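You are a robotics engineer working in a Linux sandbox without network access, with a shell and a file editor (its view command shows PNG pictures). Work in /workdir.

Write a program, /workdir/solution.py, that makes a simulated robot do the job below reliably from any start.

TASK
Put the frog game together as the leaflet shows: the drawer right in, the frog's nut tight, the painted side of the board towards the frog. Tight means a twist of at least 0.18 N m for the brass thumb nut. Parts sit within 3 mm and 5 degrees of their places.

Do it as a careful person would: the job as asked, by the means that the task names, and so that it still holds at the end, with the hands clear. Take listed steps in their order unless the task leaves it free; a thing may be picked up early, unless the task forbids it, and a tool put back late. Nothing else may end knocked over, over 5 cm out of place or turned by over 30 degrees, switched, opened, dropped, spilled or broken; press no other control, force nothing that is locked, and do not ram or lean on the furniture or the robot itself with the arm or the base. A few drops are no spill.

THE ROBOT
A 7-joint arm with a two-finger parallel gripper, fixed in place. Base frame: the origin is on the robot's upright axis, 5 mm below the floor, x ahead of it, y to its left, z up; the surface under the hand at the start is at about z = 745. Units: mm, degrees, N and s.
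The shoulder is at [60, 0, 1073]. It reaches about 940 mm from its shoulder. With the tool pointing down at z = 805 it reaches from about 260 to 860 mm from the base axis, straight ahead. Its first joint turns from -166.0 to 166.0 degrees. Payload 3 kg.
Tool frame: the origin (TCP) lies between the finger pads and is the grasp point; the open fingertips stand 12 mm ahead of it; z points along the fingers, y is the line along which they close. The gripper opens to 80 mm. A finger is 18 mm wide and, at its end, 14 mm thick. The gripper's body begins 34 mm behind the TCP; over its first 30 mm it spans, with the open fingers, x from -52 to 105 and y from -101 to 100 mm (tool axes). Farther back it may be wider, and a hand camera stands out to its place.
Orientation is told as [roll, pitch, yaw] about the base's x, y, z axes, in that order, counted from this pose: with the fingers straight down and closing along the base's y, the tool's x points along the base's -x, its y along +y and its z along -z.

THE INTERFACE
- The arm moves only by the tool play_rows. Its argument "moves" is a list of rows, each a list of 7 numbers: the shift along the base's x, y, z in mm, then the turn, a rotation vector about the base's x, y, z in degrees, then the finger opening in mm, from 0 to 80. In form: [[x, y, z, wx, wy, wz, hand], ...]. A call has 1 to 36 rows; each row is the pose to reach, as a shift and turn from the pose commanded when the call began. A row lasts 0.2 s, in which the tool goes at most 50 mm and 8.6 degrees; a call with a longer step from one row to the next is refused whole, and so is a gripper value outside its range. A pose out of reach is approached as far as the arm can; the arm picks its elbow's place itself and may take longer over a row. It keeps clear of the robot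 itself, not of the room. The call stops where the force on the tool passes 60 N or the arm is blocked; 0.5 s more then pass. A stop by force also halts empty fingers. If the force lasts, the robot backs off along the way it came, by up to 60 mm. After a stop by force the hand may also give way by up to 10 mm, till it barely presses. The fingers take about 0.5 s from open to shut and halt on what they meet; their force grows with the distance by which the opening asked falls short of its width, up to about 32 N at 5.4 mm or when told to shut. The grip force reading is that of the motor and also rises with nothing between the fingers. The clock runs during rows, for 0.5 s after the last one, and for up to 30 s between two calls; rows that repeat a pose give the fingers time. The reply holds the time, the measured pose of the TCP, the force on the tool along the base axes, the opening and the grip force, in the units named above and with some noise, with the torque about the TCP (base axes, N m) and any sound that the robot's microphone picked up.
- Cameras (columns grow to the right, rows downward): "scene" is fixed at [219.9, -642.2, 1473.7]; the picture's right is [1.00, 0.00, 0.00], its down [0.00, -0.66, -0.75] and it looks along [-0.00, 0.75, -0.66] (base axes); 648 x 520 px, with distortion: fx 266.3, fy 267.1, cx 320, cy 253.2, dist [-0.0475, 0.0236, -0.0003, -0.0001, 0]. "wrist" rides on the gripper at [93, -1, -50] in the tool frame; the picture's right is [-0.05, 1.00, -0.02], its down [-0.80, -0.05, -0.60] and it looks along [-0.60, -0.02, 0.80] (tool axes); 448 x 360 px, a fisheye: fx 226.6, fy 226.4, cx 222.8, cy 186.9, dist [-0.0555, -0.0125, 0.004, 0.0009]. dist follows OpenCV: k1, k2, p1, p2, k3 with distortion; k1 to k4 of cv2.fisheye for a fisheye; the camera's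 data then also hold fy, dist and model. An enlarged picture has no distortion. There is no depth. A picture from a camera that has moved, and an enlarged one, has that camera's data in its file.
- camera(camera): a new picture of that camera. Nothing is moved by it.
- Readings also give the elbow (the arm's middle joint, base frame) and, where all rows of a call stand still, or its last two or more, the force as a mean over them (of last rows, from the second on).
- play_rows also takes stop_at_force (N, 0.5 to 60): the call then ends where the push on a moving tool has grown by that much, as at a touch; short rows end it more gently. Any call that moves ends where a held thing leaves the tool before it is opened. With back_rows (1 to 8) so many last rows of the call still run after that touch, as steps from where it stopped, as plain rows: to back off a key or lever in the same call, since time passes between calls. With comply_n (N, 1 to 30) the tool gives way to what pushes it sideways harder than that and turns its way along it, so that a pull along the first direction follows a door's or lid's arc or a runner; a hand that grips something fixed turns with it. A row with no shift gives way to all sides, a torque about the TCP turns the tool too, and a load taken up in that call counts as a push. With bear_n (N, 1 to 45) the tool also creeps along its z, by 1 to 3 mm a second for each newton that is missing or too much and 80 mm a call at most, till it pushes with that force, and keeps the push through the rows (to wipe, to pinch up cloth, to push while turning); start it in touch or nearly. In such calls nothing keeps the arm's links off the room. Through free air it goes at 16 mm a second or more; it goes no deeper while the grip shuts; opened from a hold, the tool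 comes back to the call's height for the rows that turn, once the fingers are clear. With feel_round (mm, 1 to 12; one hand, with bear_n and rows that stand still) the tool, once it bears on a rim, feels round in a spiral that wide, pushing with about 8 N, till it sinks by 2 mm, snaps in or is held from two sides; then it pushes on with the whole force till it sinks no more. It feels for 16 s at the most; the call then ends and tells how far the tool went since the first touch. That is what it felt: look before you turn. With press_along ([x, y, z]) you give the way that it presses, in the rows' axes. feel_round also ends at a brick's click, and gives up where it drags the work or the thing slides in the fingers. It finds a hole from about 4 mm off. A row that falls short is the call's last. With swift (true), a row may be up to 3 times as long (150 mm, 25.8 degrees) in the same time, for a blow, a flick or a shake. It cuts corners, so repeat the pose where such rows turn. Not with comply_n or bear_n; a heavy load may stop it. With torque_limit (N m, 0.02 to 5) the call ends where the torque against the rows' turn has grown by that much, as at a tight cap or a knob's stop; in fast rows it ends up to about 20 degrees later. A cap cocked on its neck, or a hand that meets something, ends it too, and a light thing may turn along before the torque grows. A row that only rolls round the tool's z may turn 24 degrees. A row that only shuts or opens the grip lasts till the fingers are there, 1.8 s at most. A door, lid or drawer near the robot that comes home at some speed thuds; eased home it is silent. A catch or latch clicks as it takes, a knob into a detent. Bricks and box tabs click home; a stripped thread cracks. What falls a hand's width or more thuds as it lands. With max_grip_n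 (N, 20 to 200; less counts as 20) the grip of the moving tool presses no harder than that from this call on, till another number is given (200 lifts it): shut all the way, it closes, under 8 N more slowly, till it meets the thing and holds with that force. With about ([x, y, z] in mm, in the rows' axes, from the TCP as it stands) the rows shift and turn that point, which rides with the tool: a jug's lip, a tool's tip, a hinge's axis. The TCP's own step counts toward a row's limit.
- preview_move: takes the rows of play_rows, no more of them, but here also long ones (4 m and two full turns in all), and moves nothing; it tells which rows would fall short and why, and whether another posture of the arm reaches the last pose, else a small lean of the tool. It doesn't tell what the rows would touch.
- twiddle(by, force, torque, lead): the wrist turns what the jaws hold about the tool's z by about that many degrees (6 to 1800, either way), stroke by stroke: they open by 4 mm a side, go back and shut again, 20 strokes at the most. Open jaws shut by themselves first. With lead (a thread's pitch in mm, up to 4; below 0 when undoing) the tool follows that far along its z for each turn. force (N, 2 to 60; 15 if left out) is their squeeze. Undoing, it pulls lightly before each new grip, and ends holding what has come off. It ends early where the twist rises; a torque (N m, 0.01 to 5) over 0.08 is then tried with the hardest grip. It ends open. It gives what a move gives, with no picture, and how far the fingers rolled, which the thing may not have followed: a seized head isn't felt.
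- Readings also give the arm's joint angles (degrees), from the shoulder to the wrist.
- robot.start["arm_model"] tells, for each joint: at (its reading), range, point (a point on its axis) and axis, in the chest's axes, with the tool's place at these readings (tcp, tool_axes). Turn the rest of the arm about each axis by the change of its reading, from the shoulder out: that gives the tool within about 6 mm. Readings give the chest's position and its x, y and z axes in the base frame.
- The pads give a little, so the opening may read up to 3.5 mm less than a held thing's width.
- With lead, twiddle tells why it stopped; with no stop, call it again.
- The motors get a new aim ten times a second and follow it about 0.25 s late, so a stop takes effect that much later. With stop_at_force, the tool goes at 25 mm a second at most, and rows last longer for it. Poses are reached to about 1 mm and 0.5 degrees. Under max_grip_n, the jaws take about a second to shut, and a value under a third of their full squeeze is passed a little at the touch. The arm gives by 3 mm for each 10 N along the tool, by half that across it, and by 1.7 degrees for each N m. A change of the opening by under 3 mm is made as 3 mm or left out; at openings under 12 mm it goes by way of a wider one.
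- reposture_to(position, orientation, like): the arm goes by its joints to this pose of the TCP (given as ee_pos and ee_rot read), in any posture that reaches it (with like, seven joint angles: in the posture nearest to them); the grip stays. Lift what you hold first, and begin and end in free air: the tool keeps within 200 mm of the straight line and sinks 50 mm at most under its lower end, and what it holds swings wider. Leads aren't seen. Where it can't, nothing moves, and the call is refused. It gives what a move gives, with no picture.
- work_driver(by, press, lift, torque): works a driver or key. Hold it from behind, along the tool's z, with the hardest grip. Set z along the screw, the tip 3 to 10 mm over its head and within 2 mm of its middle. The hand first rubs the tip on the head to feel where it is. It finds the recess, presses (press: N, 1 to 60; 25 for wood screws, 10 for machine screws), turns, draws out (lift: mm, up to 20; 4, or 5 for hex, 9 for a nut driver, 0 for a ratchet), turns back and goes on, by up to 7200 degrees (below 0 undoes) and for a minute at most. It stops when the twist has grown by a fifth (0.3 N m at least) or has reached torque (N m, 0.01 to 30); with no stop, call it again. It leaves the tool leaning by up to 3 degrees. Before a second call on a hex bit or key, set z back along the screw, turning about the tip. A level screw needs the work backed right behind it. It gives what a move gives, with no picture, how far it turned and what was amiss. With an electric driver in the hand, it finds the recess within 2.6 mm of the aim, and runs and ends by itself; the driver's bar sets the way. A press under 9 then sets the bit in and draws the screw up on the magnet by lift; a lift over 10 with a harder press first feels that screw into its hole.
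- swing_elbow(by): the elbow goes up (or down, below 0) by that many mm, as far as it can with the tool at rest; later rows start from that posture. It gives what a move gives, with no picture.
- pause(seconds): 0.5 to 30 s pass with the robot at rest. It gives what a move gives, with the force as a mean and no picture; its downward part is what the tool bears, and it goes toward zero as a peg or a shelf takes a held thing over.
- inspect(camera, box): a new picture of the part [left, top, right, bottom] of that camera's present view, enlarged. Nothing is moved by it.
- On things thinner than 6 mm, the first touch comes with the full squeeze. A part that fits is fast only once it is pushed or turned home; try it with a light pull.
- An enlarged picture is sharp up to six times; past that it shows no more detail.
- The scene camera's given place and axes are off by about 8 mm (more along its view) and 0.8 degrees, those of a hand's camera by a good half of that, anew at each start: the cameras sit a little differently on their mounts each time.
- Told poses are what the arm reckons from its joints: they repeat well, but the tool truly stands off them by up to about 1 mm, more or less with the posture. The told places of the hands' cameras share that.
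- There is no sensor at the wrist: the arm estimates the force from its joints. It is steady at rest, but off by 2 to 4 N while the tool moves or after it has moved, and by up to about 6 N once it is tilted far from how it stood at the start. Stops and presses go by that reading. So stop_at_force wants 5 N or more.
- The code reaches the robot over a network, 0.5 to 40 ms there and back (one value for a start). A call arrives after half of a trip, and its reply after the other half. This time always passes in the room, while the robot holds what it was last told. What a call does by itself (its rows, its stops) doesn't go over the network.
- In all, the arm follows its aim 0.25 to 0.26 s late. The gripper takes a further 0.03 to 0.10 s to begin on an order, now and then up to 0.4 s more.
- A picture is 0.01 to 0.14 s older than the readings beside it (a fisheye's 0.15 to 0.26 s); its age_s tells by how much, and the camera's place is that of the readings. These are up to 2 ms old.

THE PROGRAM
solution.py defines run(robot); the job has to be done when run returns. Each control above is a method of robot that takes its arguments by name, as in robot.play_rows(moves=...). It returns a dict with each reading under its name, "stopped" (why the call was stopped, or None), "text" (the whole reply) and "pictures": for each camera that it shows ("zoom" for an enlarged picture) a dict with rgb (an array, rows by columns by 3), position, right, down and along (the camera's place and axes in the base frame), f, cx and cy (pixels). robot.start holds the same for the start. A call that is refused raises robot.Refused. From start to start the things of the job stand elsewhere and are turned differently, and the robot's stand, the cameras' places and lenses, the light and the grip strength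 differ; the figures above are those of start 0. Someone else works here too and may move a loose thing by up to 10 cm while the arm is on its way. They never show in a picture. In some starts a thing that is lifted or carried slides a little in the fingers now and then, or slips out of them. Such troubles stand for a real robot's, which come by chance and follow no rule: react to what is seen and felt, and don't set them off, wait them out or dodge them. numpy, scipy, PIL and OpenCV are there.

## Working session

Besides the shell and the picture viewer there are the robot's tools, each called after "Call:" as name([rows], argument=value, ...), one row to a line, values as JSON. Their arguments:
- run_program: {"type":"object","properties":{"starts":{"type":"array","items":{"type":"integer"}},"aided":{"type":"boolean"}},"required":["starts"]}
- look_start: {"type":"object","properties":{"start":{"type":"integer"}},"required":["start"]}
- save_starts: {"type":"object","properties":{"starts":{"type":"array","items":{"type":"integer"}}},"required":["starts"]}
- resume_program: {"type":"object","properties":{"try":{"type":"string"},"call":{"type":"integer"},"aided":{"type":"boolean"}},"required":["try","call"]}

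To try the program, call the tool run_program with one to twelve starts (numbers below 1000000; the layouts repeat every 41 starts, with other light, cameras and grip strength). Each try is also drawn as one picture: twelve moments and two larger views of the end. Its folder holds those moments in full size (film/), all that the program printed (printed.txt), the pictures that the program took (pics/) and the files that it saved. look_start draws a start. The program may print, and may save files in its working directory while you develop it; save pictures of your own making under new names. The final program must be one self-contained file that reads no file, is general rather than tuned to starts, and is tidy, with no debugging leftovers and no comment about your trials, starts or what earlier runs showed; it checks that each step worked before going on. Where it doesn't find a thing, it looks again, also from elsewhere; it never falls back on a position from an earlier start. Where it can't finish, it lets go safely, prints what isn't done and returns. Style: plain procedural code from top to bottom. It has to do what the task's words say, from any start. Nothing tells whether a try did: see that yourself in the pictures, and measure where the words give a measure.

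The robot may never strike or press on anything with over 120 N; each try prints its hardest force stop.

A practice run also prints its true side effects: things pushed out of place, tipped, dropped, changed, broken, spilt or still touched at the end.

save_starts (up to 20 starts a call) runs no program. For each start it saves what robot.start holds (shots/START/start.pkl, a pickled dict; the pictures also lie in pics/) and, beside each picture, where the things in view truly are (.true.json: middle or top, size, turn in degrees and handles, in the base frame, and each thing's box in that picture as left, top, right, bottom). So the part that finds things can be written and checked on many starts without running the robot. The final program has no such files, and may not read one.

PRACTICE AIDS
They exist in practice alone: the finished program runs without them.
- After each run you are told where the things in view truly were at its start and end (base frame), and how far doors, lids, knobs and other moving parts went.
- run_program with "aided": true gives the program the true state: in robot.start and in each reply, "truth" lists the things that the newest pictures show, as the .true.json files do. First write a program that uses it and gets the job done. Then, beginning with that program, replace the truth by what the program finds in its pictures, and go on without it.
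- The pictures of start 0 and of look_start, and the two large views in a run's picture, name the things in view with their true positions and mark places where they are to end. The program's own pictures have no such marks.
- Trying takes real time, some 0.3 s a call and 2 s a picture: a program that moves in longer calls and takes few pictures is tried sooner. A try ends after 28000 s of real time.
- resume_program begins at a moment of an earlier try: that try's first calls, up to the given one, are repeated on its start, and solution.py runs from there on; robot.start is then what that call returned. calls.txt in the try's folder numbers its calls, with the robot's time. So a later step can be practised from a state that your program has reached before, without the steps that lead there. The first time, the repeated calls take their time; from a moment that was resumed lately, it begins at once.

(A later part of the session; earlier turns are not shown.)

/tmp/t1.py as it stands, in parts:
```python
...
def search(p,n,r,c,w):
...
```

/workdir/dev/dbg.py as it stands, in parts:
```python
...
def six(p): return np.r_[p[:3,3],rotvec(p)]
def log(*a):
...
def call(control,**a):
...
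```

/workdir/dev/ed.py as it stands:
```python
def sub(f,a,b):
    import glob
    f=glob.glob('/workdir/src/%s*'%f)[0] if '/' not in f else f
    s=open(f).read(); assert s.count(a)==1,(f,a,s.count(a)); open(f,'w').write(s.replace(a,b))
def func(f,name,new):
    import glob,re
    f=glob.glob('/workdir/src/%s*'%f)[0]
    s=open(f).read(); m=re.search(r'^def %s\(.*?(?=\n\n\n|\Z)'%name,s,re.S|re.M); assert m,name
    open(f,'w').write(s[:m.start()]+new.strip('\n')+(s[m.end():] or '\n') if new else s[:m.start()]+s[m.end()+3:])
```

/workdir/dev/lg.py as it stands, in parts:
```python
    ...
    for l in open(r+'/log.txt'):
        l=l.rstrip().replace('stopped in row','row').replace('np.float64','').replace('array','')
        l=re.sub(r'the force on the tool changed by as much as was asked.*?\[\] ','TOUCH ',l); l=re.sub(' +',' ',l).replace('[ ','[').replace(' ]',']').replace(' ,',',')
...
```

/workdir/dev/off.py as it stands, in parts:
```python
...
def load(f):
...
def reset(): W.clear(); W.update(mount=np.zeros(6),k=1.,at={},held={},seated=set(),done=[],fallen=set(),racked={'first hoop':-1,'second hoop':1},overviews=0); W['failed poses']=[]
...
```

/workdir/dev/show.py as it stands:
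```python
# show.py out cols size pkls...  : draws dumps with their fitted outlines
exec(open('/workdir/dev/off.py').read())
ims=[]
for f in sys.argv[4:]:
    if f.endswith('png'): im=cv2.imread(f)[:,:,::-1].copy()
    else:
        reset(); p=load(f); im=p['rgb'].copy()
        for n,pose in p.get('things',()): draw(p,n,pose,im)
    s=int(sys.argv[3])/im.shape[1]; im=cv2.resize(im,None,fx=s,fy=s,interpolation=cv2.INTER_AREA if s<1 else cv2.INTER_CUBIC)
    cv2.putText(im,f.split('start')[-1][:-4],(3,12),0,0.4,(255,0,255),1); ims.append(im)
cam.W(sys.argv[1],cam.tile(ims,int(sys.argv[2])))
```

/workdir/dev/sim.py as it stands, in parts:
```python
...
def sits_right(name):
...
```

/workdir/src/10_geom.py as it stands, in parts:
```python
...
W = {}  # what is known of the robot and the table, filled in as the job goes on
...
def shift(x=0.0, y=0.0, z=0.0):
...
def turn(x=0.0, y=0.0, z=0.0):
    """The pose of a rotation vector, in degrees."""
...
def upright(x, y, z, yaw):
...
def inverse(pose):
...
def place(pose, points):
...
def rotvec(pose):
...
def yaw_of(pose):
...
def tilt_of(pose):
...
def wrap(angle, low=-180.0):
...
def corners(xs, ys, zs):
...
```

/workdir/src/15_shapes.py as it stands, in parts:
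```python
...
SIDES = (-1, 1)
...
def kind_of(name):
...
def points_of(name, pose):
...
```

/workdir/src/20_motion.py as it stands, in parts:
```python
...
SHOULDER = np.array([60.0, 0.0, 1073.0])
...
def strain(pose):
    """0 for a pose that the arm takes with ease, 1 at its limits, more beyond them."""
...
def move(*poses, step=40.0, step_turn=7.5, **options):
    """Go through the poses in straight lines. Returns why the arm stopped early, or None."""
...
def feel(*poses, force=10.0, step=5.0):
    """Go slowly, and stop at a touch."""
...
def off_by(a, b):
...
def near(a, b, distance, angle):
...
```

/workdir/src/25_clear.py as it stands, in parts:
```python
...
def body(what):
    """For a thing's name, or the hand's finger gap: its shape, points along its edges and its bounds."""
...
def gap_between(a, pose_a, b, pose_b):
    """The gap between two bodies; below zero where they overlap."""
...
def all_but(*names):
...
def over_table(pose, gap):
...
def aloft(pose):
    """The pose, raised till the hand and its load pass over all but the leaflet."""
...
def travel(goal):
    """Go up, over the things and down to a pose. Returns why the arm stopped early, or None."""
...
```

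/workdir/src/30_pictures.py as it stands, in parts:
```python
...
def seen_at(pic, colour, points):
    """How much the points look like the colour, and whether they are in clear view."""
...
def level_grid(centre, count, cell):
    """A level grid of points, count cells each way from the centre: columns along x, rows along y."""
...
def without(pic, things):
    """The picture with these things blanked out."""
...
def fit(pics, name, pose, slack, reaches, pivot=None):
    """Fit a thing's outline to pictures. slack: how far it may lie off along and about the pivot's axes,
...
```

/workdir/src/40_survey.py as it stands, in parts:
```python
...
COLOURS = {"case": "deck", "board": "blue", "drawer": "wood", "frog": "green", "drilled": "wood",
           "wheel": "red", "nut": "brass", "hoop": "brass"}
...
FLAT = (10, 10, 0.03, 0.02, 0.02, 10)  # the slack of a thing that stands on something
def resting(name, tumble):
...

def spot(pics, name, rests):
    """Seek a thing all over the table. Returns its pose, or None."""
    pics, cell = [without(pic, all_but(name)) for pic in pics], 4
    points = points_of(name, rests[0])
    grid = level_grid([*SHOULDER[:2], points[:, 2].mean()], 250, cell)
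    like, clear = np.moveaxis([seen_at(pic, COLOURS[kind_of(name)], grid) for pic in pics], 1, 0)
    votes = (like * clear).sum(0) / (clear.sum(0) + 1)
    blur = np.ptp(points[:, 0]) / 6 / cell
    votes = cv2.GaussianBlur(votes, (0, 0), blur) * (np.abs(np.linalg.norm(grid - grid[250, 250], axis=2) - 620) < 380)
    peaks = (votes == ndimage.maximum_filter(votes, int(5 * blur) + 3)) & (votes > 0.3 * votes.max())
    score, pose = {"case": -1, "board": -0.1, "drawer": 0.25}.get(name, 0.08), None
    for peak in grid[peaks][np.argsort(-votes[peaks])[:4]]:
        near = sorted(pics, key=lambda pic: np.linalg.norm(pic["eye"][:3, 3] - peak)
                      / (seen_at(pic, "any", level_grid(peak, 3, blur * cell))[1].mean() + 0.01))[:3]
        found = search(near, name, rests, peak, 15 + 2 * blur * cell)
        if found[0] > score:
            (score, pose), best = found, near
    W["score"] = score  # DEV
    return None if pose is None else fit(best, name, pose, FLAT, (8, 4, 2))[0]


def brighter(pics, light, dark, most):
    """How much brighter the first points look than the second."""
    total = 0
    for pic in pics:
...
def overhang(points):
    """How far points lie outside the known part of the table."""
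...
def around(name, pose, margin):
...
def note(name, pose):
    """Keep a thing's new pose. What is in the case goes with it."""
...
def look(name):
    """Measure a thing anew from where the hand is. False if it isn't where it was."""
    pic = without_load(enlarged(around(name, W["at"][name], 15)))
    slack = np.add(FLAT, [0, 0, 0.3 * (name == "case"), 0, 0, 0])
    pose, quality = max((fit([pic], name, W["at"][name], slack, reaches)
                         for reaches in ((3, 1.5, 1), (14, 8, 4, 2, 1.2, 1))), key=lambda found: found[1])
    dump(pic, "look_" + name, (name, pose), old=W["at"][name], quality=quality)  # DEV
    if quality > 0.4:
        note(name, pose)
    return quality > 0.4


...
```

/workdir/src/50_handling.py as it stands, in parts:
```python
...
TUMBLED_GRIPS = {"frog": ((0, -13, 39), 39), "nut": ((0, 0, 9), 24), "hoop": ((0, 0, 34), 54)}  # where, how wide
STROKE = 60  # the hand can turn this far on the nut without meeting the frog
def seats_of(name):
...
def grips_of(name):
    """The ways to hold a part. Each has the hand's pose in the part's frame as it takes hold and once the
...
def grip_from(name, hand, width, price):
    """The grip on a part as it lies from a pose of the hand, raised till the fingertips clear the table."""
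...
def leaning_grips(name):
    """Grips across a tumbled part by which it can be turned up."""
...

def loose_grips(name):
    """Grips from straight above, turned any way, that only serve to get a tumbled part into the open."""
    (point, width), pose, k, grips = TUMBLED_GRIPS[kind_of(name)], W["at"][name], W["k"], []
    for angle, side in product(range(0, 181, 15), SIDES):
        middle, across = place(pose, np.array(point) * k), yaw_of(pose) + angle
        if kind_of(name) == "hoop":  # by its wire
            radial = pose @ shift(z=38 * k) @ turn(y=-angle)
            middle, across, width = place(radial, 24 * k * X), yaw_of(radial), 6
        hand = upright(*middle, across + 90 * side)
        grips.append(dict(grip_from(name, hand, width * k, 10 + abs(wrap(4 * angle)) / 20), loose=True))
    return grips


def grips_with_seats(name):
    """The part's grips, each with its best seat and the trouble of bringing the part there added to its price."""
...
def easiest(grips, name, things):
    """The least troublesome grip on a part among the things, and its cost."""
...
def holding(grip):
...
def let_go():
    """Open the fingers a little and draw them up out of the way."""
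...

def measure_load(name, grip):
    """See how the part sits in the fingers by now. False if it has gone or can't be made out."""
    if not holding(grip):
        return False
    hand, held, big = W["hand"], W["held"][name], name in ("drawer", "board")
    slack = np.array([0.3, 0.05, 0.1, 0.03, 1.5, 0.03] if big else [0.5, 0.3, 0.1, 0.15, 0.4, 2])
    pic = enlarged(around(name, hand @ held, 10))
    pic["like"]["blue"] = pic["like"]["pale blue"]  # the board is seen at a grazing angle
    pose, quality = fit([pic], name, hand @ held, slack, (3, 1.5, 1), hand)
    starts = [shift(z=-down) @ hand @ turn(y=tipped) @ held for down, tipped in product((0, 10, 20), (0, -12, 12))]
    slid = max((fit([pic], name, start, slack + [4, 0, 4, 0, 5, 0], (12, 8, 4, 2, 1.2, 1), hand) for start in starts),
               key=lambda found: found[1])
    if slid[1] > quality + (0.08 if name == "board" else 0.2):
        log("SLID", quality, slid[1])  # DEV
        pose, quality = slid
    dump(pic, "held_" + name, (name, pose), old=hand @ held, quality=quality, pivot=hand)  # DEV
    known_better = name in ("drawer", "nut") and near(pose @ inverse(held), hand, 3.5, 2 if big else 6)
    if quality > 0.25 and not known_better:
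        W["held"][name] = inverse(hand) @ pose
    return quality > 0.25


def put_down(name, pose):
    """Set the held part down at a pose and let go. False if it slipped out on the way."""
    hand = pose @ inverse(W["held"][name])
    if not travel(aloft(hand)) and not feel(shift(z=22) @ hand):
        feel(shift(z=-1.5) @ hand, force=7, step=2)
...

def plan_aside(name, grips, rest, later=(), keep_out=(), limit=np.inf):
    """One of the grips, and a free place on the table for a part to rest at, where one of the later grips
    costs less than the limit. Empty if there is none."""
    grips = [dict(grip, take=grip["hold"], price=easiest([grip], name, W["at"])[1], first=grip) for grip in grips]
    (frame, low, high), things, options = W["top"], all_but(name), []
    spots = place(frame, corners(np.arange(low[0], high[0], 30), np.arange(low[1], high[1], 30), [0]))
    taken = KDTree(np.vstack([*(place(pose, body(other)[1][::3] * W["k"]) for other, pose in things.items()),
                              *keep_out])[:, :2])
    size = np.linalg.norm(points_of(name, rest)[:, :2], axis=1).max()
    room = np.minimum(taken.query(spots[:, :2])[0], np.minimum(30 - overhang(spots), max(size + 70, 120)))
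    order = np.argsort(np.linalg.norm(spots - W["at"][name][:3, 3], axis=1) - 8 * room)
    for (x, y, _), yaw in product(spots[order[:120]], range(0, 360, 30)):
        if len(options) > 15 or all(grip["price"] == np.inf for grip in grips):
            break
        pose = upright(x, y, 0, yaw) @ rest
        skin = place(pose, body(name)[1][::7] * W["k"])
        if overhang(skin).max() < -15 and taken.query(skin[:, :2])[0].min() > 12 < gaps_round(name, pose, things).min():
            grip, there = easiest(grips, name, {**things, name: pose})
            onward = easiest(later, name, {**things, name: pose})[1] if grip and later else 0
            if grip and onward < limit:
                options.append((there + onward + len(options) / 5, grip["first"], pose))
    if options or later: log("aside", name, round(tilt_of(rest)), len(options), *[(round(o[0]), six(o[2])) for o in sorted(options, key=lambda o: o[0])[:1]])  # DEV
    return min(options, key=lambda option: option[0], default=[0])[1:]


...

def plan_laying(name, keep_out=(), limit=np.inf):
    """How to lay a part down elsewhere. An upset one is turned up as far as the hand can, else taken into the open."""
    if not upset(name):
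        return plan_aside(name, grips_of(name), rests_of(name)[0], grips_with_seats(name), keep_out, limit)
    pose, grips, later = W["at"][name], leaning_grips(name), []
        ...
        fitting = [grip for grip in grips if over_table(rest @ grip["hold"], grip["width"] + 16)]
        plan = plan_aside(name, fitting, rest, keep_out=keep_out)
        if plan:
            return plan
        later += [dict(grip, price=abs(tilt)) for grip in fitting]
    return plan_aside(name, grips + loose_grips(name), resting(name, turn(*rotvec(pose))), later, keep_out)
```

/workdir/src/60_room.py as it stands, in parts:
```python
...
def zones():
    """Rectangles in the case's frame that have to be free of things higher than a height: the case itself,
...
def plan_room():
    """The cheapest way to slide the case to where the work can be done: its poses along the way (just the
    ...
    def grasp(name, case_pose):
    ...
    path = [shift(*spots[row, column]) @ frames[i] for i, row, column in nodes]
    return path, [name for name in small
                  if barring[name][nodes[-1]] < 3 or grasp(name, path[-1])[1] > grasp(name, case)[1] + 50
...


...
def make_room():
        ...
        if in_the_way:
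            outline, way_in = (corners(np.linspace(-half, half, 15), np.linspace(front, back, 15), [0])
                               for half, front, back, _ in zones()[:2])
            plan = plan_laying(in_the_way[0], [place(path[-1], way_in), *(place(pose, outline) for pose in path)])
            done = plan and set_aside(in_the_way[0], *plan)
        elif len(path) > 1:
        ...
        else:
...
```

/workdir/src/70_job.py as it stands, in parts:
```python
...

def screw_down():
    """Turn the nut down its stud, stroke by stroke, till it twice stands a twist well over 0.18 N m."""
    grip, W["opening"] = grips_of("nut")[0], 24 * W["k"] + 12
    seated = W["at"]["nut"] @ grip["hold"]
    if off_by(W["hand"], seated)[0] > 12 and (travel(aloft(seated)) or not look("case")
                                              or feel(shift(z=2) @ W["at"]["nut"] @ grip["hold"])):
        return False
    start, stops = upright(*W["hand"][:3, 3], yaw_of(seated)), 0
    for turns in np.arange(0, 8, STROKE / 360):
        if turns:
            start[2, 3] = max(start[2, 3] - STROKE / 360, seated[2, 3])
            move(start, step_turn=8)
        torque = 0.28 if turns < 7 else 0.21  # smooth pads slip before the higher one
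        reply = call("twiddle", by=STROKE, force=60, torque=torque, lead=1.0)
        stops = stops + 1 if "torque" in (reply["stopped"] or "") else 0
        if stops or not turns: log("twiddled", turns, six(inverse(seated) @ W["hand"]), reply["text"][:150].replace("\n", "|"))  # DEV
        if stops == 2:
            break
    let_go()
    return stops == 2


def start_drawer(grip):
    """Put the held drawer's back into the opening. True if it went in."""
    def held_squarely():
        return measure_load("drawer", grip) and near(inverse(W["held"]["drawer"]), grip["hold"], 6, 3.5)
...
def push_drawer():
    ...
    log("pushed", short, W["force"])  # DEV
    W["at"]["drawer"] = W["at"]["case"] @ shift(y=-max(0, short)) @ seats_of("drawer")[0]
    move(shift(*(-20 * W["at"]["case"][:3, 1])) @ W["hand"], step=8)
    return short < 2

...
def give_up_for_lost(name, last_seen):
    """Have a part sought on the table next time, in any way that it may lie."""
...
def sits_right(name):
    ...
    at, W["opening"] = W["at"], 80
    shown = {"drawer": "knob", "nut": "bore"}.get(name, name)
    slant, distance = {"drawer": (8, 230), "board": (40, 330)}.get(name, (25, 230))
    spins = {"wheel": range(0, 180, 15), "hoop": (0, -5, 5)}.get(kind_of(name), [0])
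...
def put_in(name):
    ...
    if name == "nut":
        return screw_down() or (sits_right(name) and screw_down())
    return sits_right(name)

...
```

View /tmp/a.png

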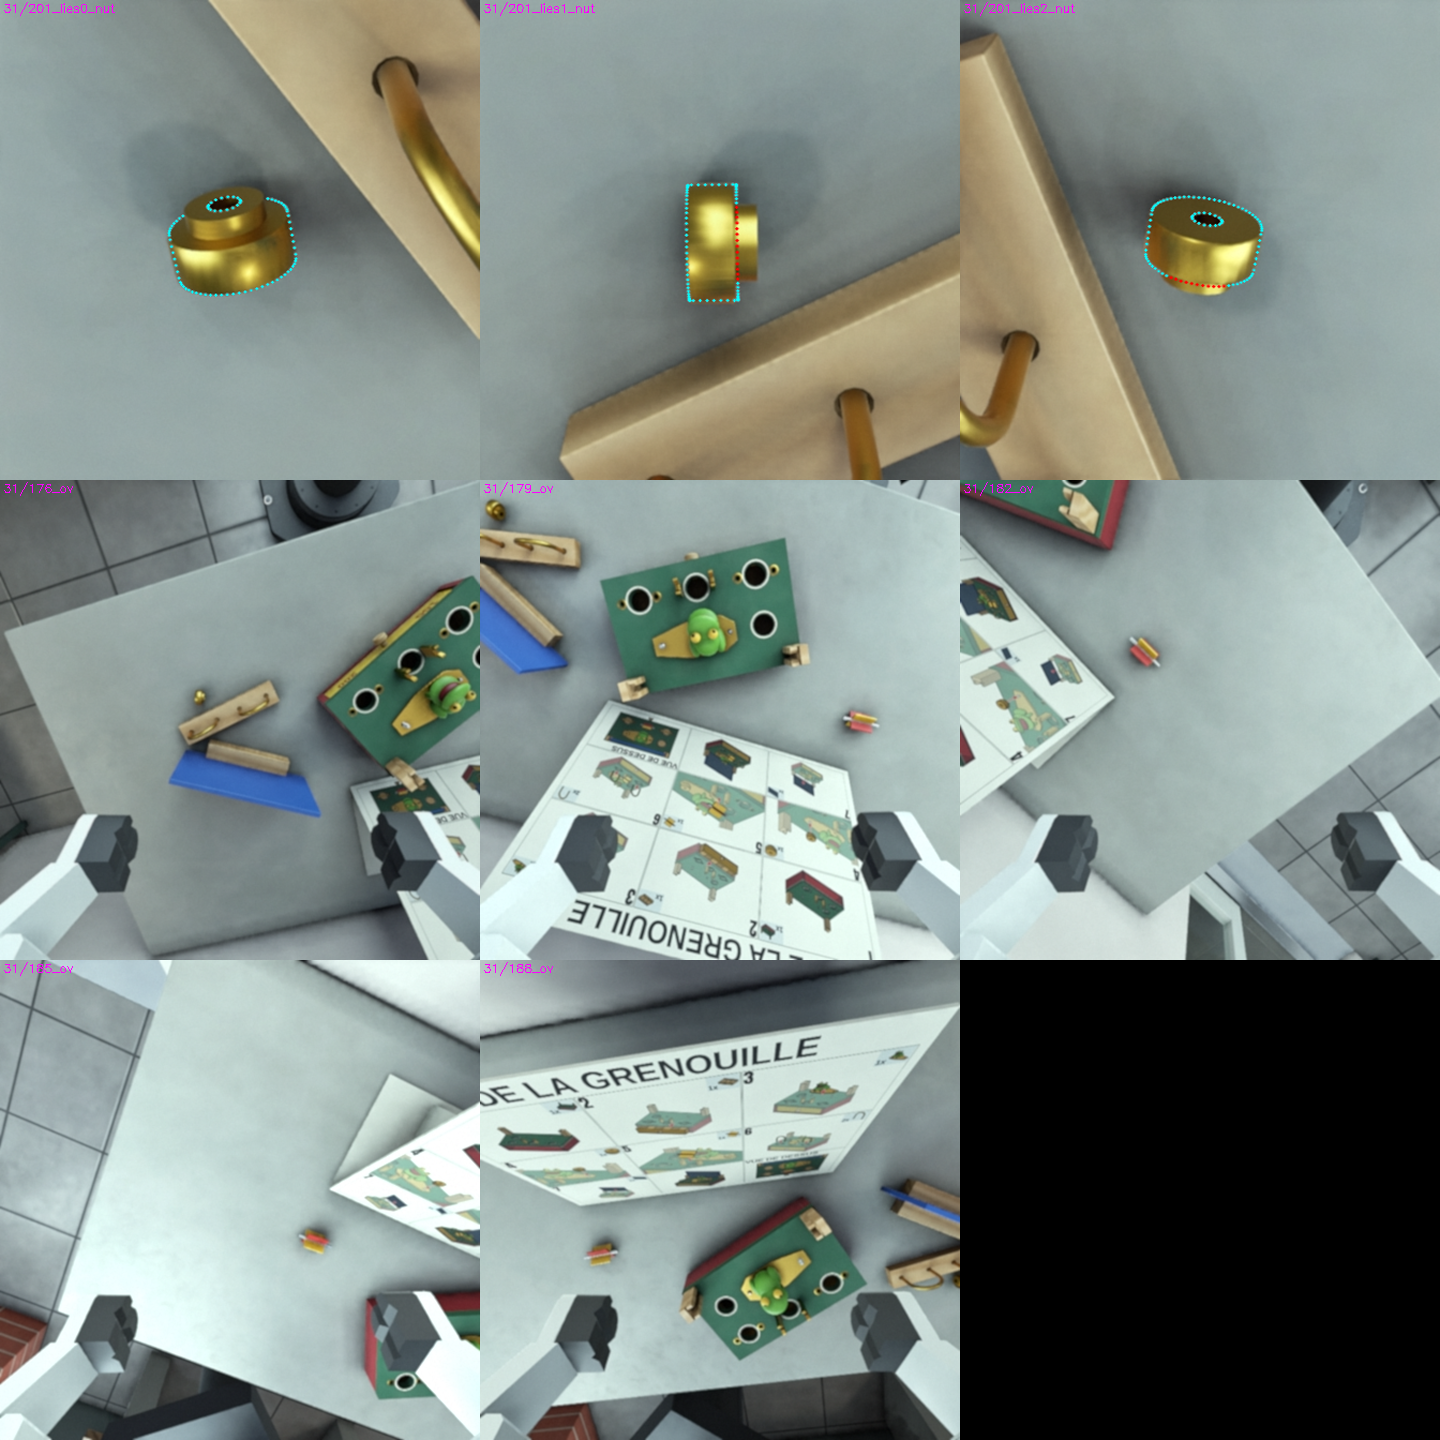

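```bash
cd /workdir; cat > /tmp/t2.py <<'E'
exec(open('/workdir/dev/off.py').read())
reset(); load('/workdir/runs/026_start31/201_step_nut.pkl')
for g in loose_grips('nut'):
    p=W['at']['nut']@g['take']
    print(round(yaw_of(p)),round(strain(p),2),over_table(p,40),{n:round(gap_between(round(g['width']+16),p,n,a),1) for n,a in W['at'].items() if gap_between(round(g['width']+16),p,n,a)<5})
E
python3 /tmp/t2.py | sed 's/np.float64//g'; python3 dev/show.py /tmp/a.png 4 400 runs/026_start37/1[789]*_{held,look}_nut.pkl runs/026_start37/{304,534}_sits*.pkl; python3 dev/lg.py -a 026_start37 | grep -E '^\[(1[789]|20[0-3])'
```

```text
-62 0 True {'board': (-6.2), 'drilled': (-7.4), 'first hoop': (-19.7), 'second hoop': (-11.6)}
118 0 True {'board': (-6.2), 'drilled': (-7.4), 'first hoop': (-19.7)}
-47 0 True {'board': (-6.9), 'drilled': (-7.6), 'first hoop': (-20.2)}
133 0 True {'board': (-6.9), 'drilled': (-7.6), 'first hoop': (-20.2)}
-32 0 True {'board': (-2.3), 'drilled': (-7.3), 'first hoop': (-17.3)}
148 0 True {'board': (-2.3), 'drilled': (-7.3), 'first hoop': (-17.3)}
-17 0 True {'drilled': (-7.6), 'first hoop': (-13.4)}
163 0 True {'drilled': (-7.6), 'first hoop': (-13.4)}
-2 0 True {'drilled': (-6.5), 'first hoop': (-5.9), 'second hoop': (-5.9)}
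178 0.33 True {'drilled': (-6.5), 'first hoop': (-5.9), 'second hoop': (-5.9)}
13 0 True {'drilled': (-2.5), 'first hoop': (-4.1), 'second hoop': (-16.7)}
-167 0.83 True {'board': (-14.5), 'drilled': (-2.5), 'first hoop': (2.4), 'second hoop': (-16.7)}
28 0 True {'drilled': (2.8), 'first hoop': (-7.7), 'second hoop': (-15.6)}
-152 1.33 True {'board': (-14.5), 'drilled': (2.8), 'second hoop': (-15.6)}
43 0 True {'first hoop': (-8.3), 'second hoop': (-0.4)}
-137 1.83 True {'board': (-12.0), 'second hoop': (-0.4)}
58 0 True {'first hoop': (-8.3)}
-122 1.33 True {'board': (-3.7)}
73 0 True {'first hoop': (-3.6)}
-107 0.83 True {'first hoop': (2.4)}
88 0 True {'board': (-9.5), 'drilled': (1.2), 'first hoop': (-5.3)}
-92 0.33 True {'board': (-9.5), 'drilled': (1.2), 'first hoop': (-5.3), 'second hoop': (3.6)}
103 0 True {'board': (-7.7), 'drilled': (-4.2), 'first hoop': (-14.2)}
-77 0 True {'board': (-7.7), 'drilled': (-4.2), 'first hoop': (-14.2), 'second hoop': (-7.3)}
118 0 True {'board': (-6.2), 'drilled': (-7.4), 'first hoop': (-19.7)}
-62 0 True {'board': (-6.2), 'drilled': (-7.4), 'first hoop': (-19.7), 'second hoop': (-11.6)}
[170] 170_look_case [-0.0 -0.2 -0.2 -0. 0. 0.06] 0.87
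[172] sits frog 0.65 0.79 0.01 False
[172] plan nut 7.0 (([0., 0., 17.2, 0., 0., 105.]), (180.0))
[175] 175_look_nut [-0.2 0.6 0. 0. -0. -0.89] 0.99
[178] 178_look_nut [-0.0 0.5 0. 0. 0. 1.2] 1.00
[182] grip nut 22.4 22.7 [-0.2 0.1 -0.2 0.2 -0.3 -0.24]
[186] 186_held_nut [-0.2 0.2 -0.0 0. -0.0 -0.01] 0.80
[188] 188_look_case [0.3 0.0 -0.4 0.0 -0. -0.04] 0.95
[192] SLID 0.65 0.96
[192] 192_held_nut [6.8 0.1 -3.0 0.0 -0.8 0.03] 0.96
[194] 194_look_case [-0.4 0.0 -0.0 0. -0. -0.08] 0.82
[199] play_rows row 6: TOUCH [510.4 305.7 828.4] [-1.7 -0.3 1.5] gap 22.40 j -13.30 -40.70
[199] stuck nut 8.12
[200] play_rows row 2: it sank and bears again, or is held from two sides; the commanded pose is now the measured o [] [510.4 302.1 823.1] [-2.3 -0.9 0.6] gap 22.40 j -12
[201] play_rows row 3: TOUCH [510.6 302.2 823.1] [-2.8 -0.3 1.6] gap 22.10 j -12.00 -41.80
[201] lowered nut (0, 0) [-1.7 -2.6 2.9 0.6 -0.4 0.22]
[202] twiddled 0.0 [-9.3 -0.4 6.8 0.1 0.6 -60.0] time_s: 375.2|ee_pos: [509.5, 303.0, 823.7]|ee_rot: [-0.2, 0.6, 8.4]|wrist_force: [-2.5, 2.9, 1.0]|mean force: [-2.2, 2.5
[1700] twiddled 0.0 [0.1 0.2 2.2 -0.0 -0.1 -60.3] time_s: 6262.1|ee_pos: [506.6, 307.0, 819.0]|ee_rot: [0.0, -0.2, 3.5]|wrist_force: [1.2, 0.6, -1.2]|mean force: [1.5, 0.
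[1797] AMISS nut
[1818] again [0.4 0.7 0.2 -0.0 0. -0.47] 0.83
[1821] 1821_look_case [-0.3 -0.4 -0.1 0.0 -0. -0.12] 0.90
[1823] twiddled 0.0 [0.8 0.2 1.4 0.0 0.0 -60.0] time_s: 6737.9|ee_pos: [506.5, 306.9, 818.4]|ee_rot: [0.0, 0.1, 3.2]|wrist_force: [2.1, 0.2, -1.5]|mean force: [2.0, 0.1, 
[1923] 1923_look_case [-0.0 0.3 0.4 -0. 0. -0.23] 0.97
[1925] sits nut 0.24 1.61 0.01 False
[1929] 1929_look_case [-0.1 0.2 -0.3 0.0 -0. -0.] 0.98
[1931] sits nut 0.26 1.47 0.02 False
[1934] 1934_look_case [0.5 -0.2 -0.1 0. 0. 0.] 0.89
[1936] sits nut 0.38 1.68 0.02 False
[1939] 1939_look_case [0. -0.0 -0.0 0.0 -0. -0.12] 0.90
[1941] twiddled 0.0 [0.2 0.1 2.2 0.2 -0.1 -60.0] time_s: 7198.7|ee_pos: [506.0, 306.8, 819.1]|ee_rot: [0.2, 0.0, 2.8]|wrist_force: [1.6, 1.8, -2.0]|mean force: [1.5, 1.5,
[2038] AMISS nut
```

View /tmp/a.png

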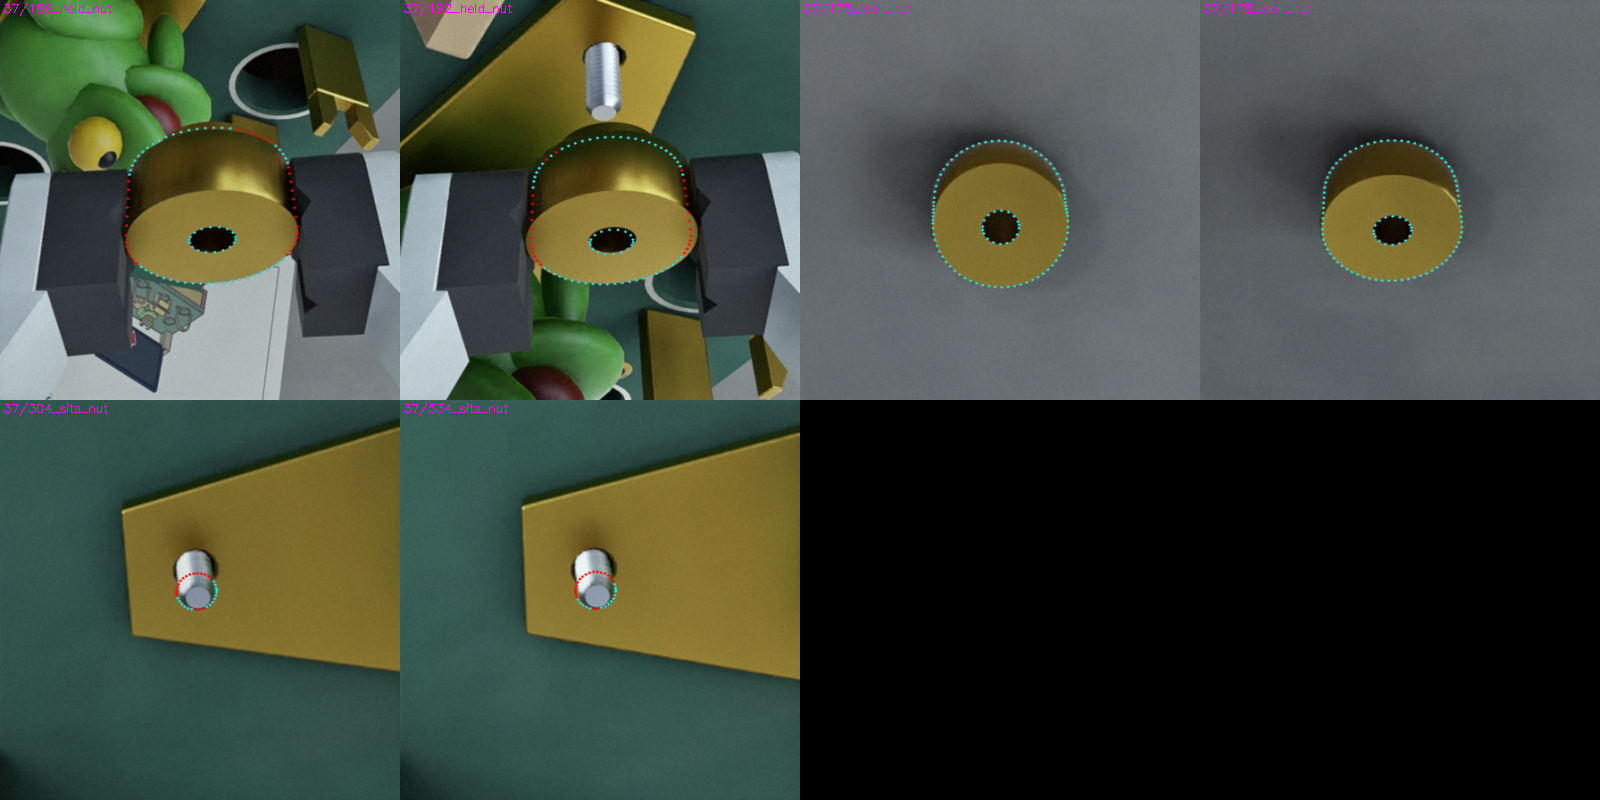

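```bash
cd /workdir
cat > /tmp/t2.py <<'E'
exec(open('/workdir/dev/off.py').read())
reset(); load('/workdir/runs/026_start31/201_step_nut.pkl')
name='nut'; pose=W['at'][name]; grips=leaning_grips(name)
print([round(easiest([g],name,W['at'])[1]) for g in grips+loose_grips(name) if easiest([g],name,W['at'])[1]<np.inf])
for tilt in (0,12,-12,24,-24,36,-36):
    rest = shift(z=3 * (name == "nut")) @ resting(name, turn(x=tilt))
    print(tilt,[(round(tilt_of(pose@g['take'])),round(tilt_of(rest@g['take']))) for g in grips if over_table(rest @ g["hold"], g["width"] + 16)])
reset(); load('/workdir/runs/026_start36/077_look_frog.pkl')
src=open('/workdir/src/60_room.py').read().replace("    return path, [name for","    print([(n,barring[n][nodes[-1]],grasp(n,path[-1])[1],grasp(n,case)[1],min(swept[n][q] for q in nodes),swept[n][here]) for n in small])\n    return path, [name for")
exec(src); p,w=plan_room(); print(len(p),w)
E
python3 /tmp/t2.py | sed 's/np.float64//g'; grep -i "force" runs/026_start39/printed.txt;  python3 dev/show.py /tmp/a.png 3 480 runs/026_start39/0[678]*_ov.pkl
```

```text
[32]
0 []
12 [(24, 54), (54, 24)]
-12 []
24 [(24, 42), (18, 48), (18, 48), (12, 54), (42, 24), (42, 24), (48, 18), (48, 18), (54, 12), (54, 12)]
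-24 []
36 [(24, 30), (24, 30), (18, 36), (18, 36), (12, 42), (12, 42), (6, 48), (6, 48), (1, 54), (30, 24), (30, 24), (36, 18), (36, 18), (42, 12), (42, 12), (48, 6), (48, 6), (54, 0), (54, 0)]
-36 []
room 32.77 3.44 1763.59
[('wheel', np.float32(20.882668), (2.154972361195977), (63.152567384402815), np.float32(28.365417), np.float32(28.365417)), ('frog', np.float32(126.68193), inf, (1.2116652083358646), np.float32(44.026283), np.float32(138.44858)), ('nut', np.float32(328.30103), (0.9308559982888133), (0.9308559982888133), np.float32(243.50034), np.float32(243.50034))]
6 ['frog']
```

View /tmp/a.png

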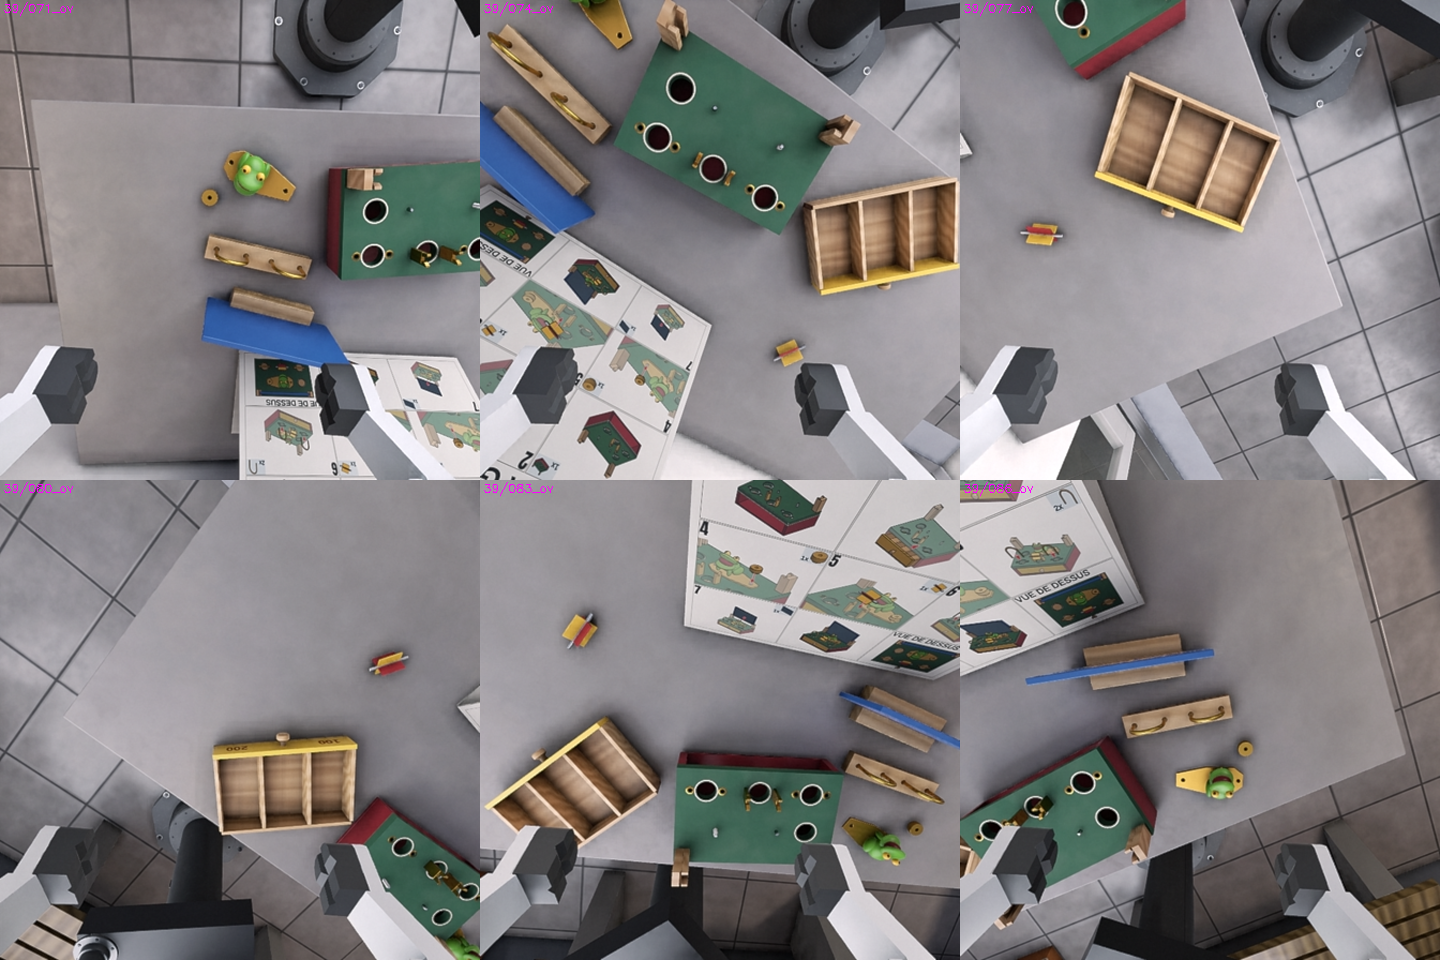

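```bash
cd /workdir; cat > /tmp/e.py <<'E'
exec(open('/workdir/dev/ed.py').read())
# spot: blobs on the table only, more candidates
func('40','spot','''
def spot(pics, name, rests):
    """Seek a thing all over the table. Returns its pose, or None."""
    pics, cell = [without(pic, all_but(name)) for pic in pics], 4
    points = points_of(name, rests[0])
    grid = level_grid([*SHOULDER[:2], points[:, 2].mean()], 250, cell)
    like, clear = np.moveaxis([seen_at(pic, COLOURS[kind_of(name)], grid) for pic in pics], 1, 0)
    votes = (like * clear).sum(0) / (clear.sum(0) + 1)
    blur = np.ptp(points[:, 0]) / 6 / cell
    votes = cv2.GaussianBlur(votes, (0, 0), blur) - cv2.GaussianBlur(votes, (0, 0), 4 * blur)
    votes *= overhang(grid) < 150 if "top" in W else np.abs(np.linalg.norm(grid - grid[250, 250], axis=2) - 620) < 380
    peaks = (votes == ndimage.maximum_filter(votes, int(5 * blur) + 3)) & (votes > 0.15 * votes.max())
    score, pose = {"case": -1, "board": -0.1, "drawer": 0.25}.get(name, 0.08), None
    for tried, peak in enumerate(grid[peaks][np.argsort(-votes[peaks])[:10]]):
        if tried >= 4 and score > 0.25:
            break
        nearest = sorted(pics, key=lambda pic: np.linalg.norm(pic["eye"][:3, 3] - peak)
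                         / (seen_at(pic, "any", level_grid(peak, 3, blur * cell))[1].mean() + 0.01))[:3]
        found = search(nearest, name, rests, peak, 15 + 2 * blur * cell)
        if found[0] > score:
            (score, pose), best = found, nearest
    W["score"] = score  # DEV
    return None if pose is None else fit(best, name, pose, FLAT, (8, 4, 2))[0]
''')
sub('40','''    if quality > 0.4:
        note(name, pose)
    return quality > 0.4
''','''    found = quality > (0.2 if kind_of(name) == "hoop" else 0.4)  # its legs hardly show against wood
    if found:
        note(name, pose)
    return found
''')
func('50','measure_load','''
def measure_load(name, grip):
    """See how the part sits in the fingers by now. False if it has gone or can't be made out."""
    hand, held, big = W["hand"], W["held"][name], name in ("drawer", "board")
    pic = enlarged(around(name, hand @ held, 10))
    if not holding(grip):
        return False
    pic["like"]["blue"] = pic["like"]["pale blue"]  # the board is seen at a grazing angle
    shown, slack, sliding = name, (0.5, 0.3, 0.1, 0.15, 0.4, 2), (4, 0, 4, 0, 5, 0)
    if big:
        slack = (0.3, 0.05, 0.1, 0.03, 1.5, 0.03)
    if name == "nut":  # only its bore stands out against the frog's brass plate
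        shown, sliding = "bore", (0, 0, 4, 0, 0, 0)
    pose, quality = fit([pic], shown, hand @ held, slack, (3, 1.5, 1), hand)
    starts = [shift(z=-down) @ hand @ turn(y=tipped) @ held for down, tipped in product((0, 10, 20), (0, -12, 12))]
    slid = max((fit([pic], shown, start, np.add(slack, sliding), (12, 8, 4, 2, 1.2, 1), hand)
                for start in starts[:1 if name == "nut" else None]), key=lambda found: found[1])
    if slid[1] > quality + (0.08 if name == "board" else 0.2):
        log("SLID", quality, slid[1])  # DEV
        pose, quality = slid
    dump(pic, "held_" + name, (shown, pose), old=hand @ held, quality=quality, pivot=hand)  # DEV
    known_better = name in ("drawer", "nut") and near(pose @ inverse(held), hand, 3.5 if big else 2, 2 if big else 6)
    if quality > 0.25 and not known_better:
        W["held"][name] = inverse(hand) @ pose
    return quality > 0.25
''')
sub('50','''def plan_aside(name, grips, rest, later=(), keep_out=(), limit=np.inf):
    """One of the grips, and a free place on the table for a part to rest at, where one of the later grips
    costs less than the limit. Empty if there is none."""''','''def plan_aside(name, grips, rest, later=(), path=(), limit=np.inf):
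    """One of the grips, and a free place on the table, off the case's path, for a part to rest at, where one
    of the later grips costs less than the limit. Empty if there is none."""''')
sub('50','''    spots = place(frame, corners(np.arange(low[0], high[0], 30), np.arange(low[1], high[1], 30), [0]))
    taken = KDTree(np.vstack([*(place(pose, body(other)[1][::3] * W["k"]) for other, pose in things.items()),
                              *keep_out])[:, :2])
''','''    things.update({"moved case": pose for pose in path[-1:]})
    spots = place(frame, corners(np.arange(low[0], high[0], 30), np.arange(low[1], high[1], 30), [0]))
    outline, way_in = (corners(np.linspace(-half - 6, half + 6, 15), np.linspace(front - 6, back + 6, 15), [0])
                       for half, front, back, _ in zones()[:2])
    taken = KDTree(np.vstack([*(place(pose, body(other)[1][::3] * W["k"]) for other, pose in things.items()),
                              *(place(pose, outline) for pose in path),
                              *(place(pose, way_in) for pose in path[-1:])])[:, :2])
''')
sub('50','def plan_laying(name, keep_out=(), limit=np.inf):','def plan_laying(name, path=(), limit=np.inf):')
sub('50','grips_with_seats(name), keep_out, limit)','grips_with_seats(name), path, limit)')
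sub('50','rest, keep_out=keep_out)','rest, path=path)')
sub('50','resting(name, turn(*rotvec(pose))), later, keep_out)','shift(*-pose[:2, 3]) @ pose, later, path)')
sub('60','''            outline, way_in = (corners(np.linspace(-half, half, 15), np.linspace(front, back, 15), [0])
                               for half, front, back, _ in zones()[:2])
            plan = plan_laying(in_the_way[0], [place(path[-1], way_in), *(place(pose, outline) for pose in path)])
''','''            plan = plan_laying(in_the_way[0], path)
''')
func('50','loose_grips','''
def loose_grips(name):
    """Grips from above, turned any way, that only serve to get a tumbled part into the open."""
    (point, width), pose, k, grips = TUMBLED_GRIPS[kind_of(name)], W["at"][name], W["k"], []
    for angle, side, lean in product(range(0, 181, 15), SIDES, (0, -18, 18, 36)):
        middle, across = place(pose, np.array(point) * k), yaw_of(pose) + angle
        if kind_of(name) == "hoop":  # by its wire
            radial = pose @ shift(z=38 * k) @ turn(y=-angle)
            middle, across, width = place(radial, 24 * k * X), yaw_of(radial), 6
        hand = upright(*middle, across + 90 * side) @ turn(y=lean)
        price = 10 + abs(wrap(4 * angle)) / 20 + abs(lean) / 4
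        grips.append(dict(grip_from(name, hand, width * k, price), loose=True))
    return grips
''')
func('70','screw_down','''
def screw_down():
    """Turn the nut down its stud, stroke by stroke, till it twice stands a twist well over 0.18 N m."""
    grip, W["opening"] = grips_of("nut")[0], 24 * W["k"] + 12
    seated = W["at"]["nut"] @ grip["hold"]
    if off_by(W["hand"], seated)[0] > 20 and (travel(aloft(seated)) or not look("case")
                                              or feel(shift(z=2) @ W["at"]["nut"] @ grip["hold"])):
        return False
    start, stops = upright(*W["hand"][:3, 3], yaw_of(seated)), 0
    for turns in np.arange(0, 9, STROKE / 360):
        if turns:
            start[2, 3] = max(start[2, 3] - STROKE / 360, seated[2, 3])
            move(start, step_turn=8)
        torque = 0.28 if turns < 8 else 0.21  # smooth pads slip before the higher one
        stopped = call("twiddle", by=STROKE, force=60, torque=torque, lead=1.0)["stopped"] or ""
        stops = stops + 1 if "torque" in stopped else 0
        if stops or not turns: log("twiddled", turns, six(inverse(seated) @ W["hand"]), W["gap"])  # DEV
        if W["gap"] < grip["width"] - 3.5:
            give_up_for_lost("nut", W["at"]["nut"])
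            break
        if stops == 2:
            break
    let_go()
    return stops == 2 and "nut" in W["seated"]
''')
sub('70','''    shown = {"drawer": "knob", "nut": "bore"}.get(name, name)
''','''    shown = "knob" if name == "drawer" else name
''')
sub('70','''        return screw_down() or (sits_right(name) and screw_down())
    return sits_right(name)''','''        return screw_down()
    return sits_right(name)''')
sub('70','''shift(y=-max(0, short)) @ seats_of("drawer")[0]''','''shift(y=-short * (short > 4)) @ seats_of("drawer")[0]''')
sub('70','return short < 2','return short <= 4')
E
python3 /tmp/e.py; grep -h "twiddle" runs/026_start28/calls.txt | head -3 | cut -c1-300;  grep -h "twiddle the" runs/026_start28/log.txt | cut -c1-260
cat > /tmp/t3.py <<'E'
exec(open('/workdir/dev/off.py').read())
for f in sorted(glob.glob('/workdir/runs/02[126]_start*/*_held_nut.pkl')):
    reset(); pic=load(f); hand=pic['hand']; W['held']={'nut':inverse(hand)@pic['old']}
    enlarged=lambda p:pic
    def dump(p,n,t,old,quality,pivot): print(f[14:-13],six(inverse(pivot)@t[1]@inverse(old)@pivot)[:3],round(quality,2),end=' | ')
    measure_load('nut',{'width':24*W['k']})
E
python3 /tmp/t3.py
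```

```text
242 440.6 s twiddle
244 448.8 s twiddle
246 457.1 s twiddle
[308] twiddle the twist at the wrist rose to the torque asked for [] [414.2 358.9 834.1] [-0.4 -1.5 -0.5] gap 36.00 j 34.50 -75.50
[310] twiddle the twist at the wrist rose to the torque asked for [] [415.  357.5 834.5] [-2.3 -1.2  0.5] gap 36.00 j 37.30 -89.30
021_start10/202 [ 0.15 -0.07  0.02] 1.0 | 021_start10/208 [-0.34 -0.17 -0.03] 1.0 | 021_start14/159 [-0.14  0.05 -0.  ] 1.0 | 021_start14/165 [0.47 0.02 0.04] 1.0 | 021_start7/272 [ 0.3  -0.43  0.02] 1.0 | 021_start7/278 [-1.34  0.49 -0.1 ] 1.0 | 021_start9/404 [0.18 0.12 0.01] 1.0 | 021_start9/410 [0.26 0.21 0.02] 1.0 | 022_start15/145 [-0.29  0.13 -0.02] 1.0 | 022_start15/151 [0.59 0.27 0.05] 1.0 | 022_start17/182 [-1.3  -0.03 -0.1 ] 1.0 | 022_start17/188 [ 0.08  0.1  -0.  ] 1.0 | 022_start17/196 [-0.37  0.1  -0.04] 1.0 | 022_start17/204 [0.89 0.04 0.06] 1.0 | 022_start17/211 [ 1.48 -0.01  0.11] 1.0 | 022_start18/161 [ 0.3  -0.21  0.02] 1.0 | 022_start18/167 [ 0.8  -0.06  0.06] 1.0 | 022_start19/173 [ 0.5  -0.37  0.04] 1.0 | 022_start19/179 [-0.33 -0.06 -0.02] 1.0 | 022_start20/206 [ 0.76 -0.3   0.06] 1.0 | 022_start20/212 [0.85 0.36 0.07] 1.0 | 022_start21/158 [1.05 0.24 0.08] 1.0 | 022_start21/164 [0.39 0.04 0.03] 1.0 | 022_start21/174 [-0.02  0.04  0.  ] 1.0 | 022_start21/184 [-0.26  0.05 -0.01] 1.0 | 022_start22/161 [-0.28 -0.16 -0.02] 1.0 | 022_start22/167 [0.69 0.32 0.05] 1.0 | 022_start22/177 [-0.72 -0.3  -0.05] 1.0 | 022_start23/184 [ 1.24 -0.24  0.09] 1.0 | 022_start23/190 [ 1.01 -0.04  0.08] 1.0 | 022_start23/198 [-0.65  0.   -0.04] 1.0 | 022_start23/208 [-0.21  0.04 -0.01] 1.0 | 022_start23/218 [-0.16  0.15 -0.  ] 1.0 | 022_start23/228 [-0.61  0.06 -0.04] 1.0 | 022_start23/235 [-1.06 -0.18 -0.07] 0.82 | 022_start23/245 [-0.54  0.37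 -0.04] 0.79 | SLID 0.79 1.00
022_start23/252 [-0.12 -0.03 -0.74] 1.0 | 022_start23/298 [ 1.23 -0.48  0.09] 0.97 | 022_start23/304 [0.95 0.11 0.07] 1.0 | 022_start24/179 [0.   0.22 0.01] 1.0 | 022_start24/185 [ 0.7  -0.02  0.05] 1.0 | 022_start24/195 [-0.71 -0.26 -0.05] 1.0 | 022_start25/211 [-0.38 -0.05 -0.02] 1.0 | 022_start25/217 [0.25 0.05 0.02] 1.0 | 022_start26/160 [ 0.88 -0.1   0.06] 1.0 | 022_start26/166 [0.1  0.23 0.01] 1.0 | 022_start26/176 [ 0.63 -0.06  0.04] 1.0 | 022_start26/186 [-0.78  0.23 -0.05] 1.0 | 026_start28/228 [ 1.06 -0.17  0.07] 1.0 | 026_start28/234 [1.16 0.14 0.08] 1.0 | 026_start29/198 [ 0.83 -0.13  0.06] 1.0 | 026_start29/204 [ 1.28 -0.09  0.1 ] 1.0 | 026_start30/206 [-0.04 -0.08 -0.  ] 1.0 | 026_start30/212 [0.69 0.15 0.05] 1.0 | 026_start32/399 [ 0.83 -0.52  0.06] 1.0 | SLID 0.71 1.00
026_start32/405 [ 0.07 -0.47  1.21] 1.0 | 026_start33/253 [-0.28 -0.58 -0.02] 1.0 | 026_start33/259 [0.23 0.02 0.02] 1.0 | 026_start34/238 [-0.19 -0.15 -0.01] 1.0 | 026_start34/244 [ 0.1  -0.26  0.01] 1.0 | 026_start35/162 [ 0.72 -0.7   0.07] 1.0 | 026_start35/168 [ 1.01 -0.46  0.09] 1.0 | 026_start37/186 [-0.2   0.18 -0.01] 1.0 | 026_start37/192 [0.86 0.24 0.06] 1.0 | 026_start38/194 [0.18 0.04 0.01] 1.0 | 026_start38/200 [0.85 0.05 0.06] 1.0 | 026_start39/232 [0.99 0.02 0.07] 1.0 | 026_start39/238 [ 1.38 -0.06  0.1 ] 1.0 | 
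```

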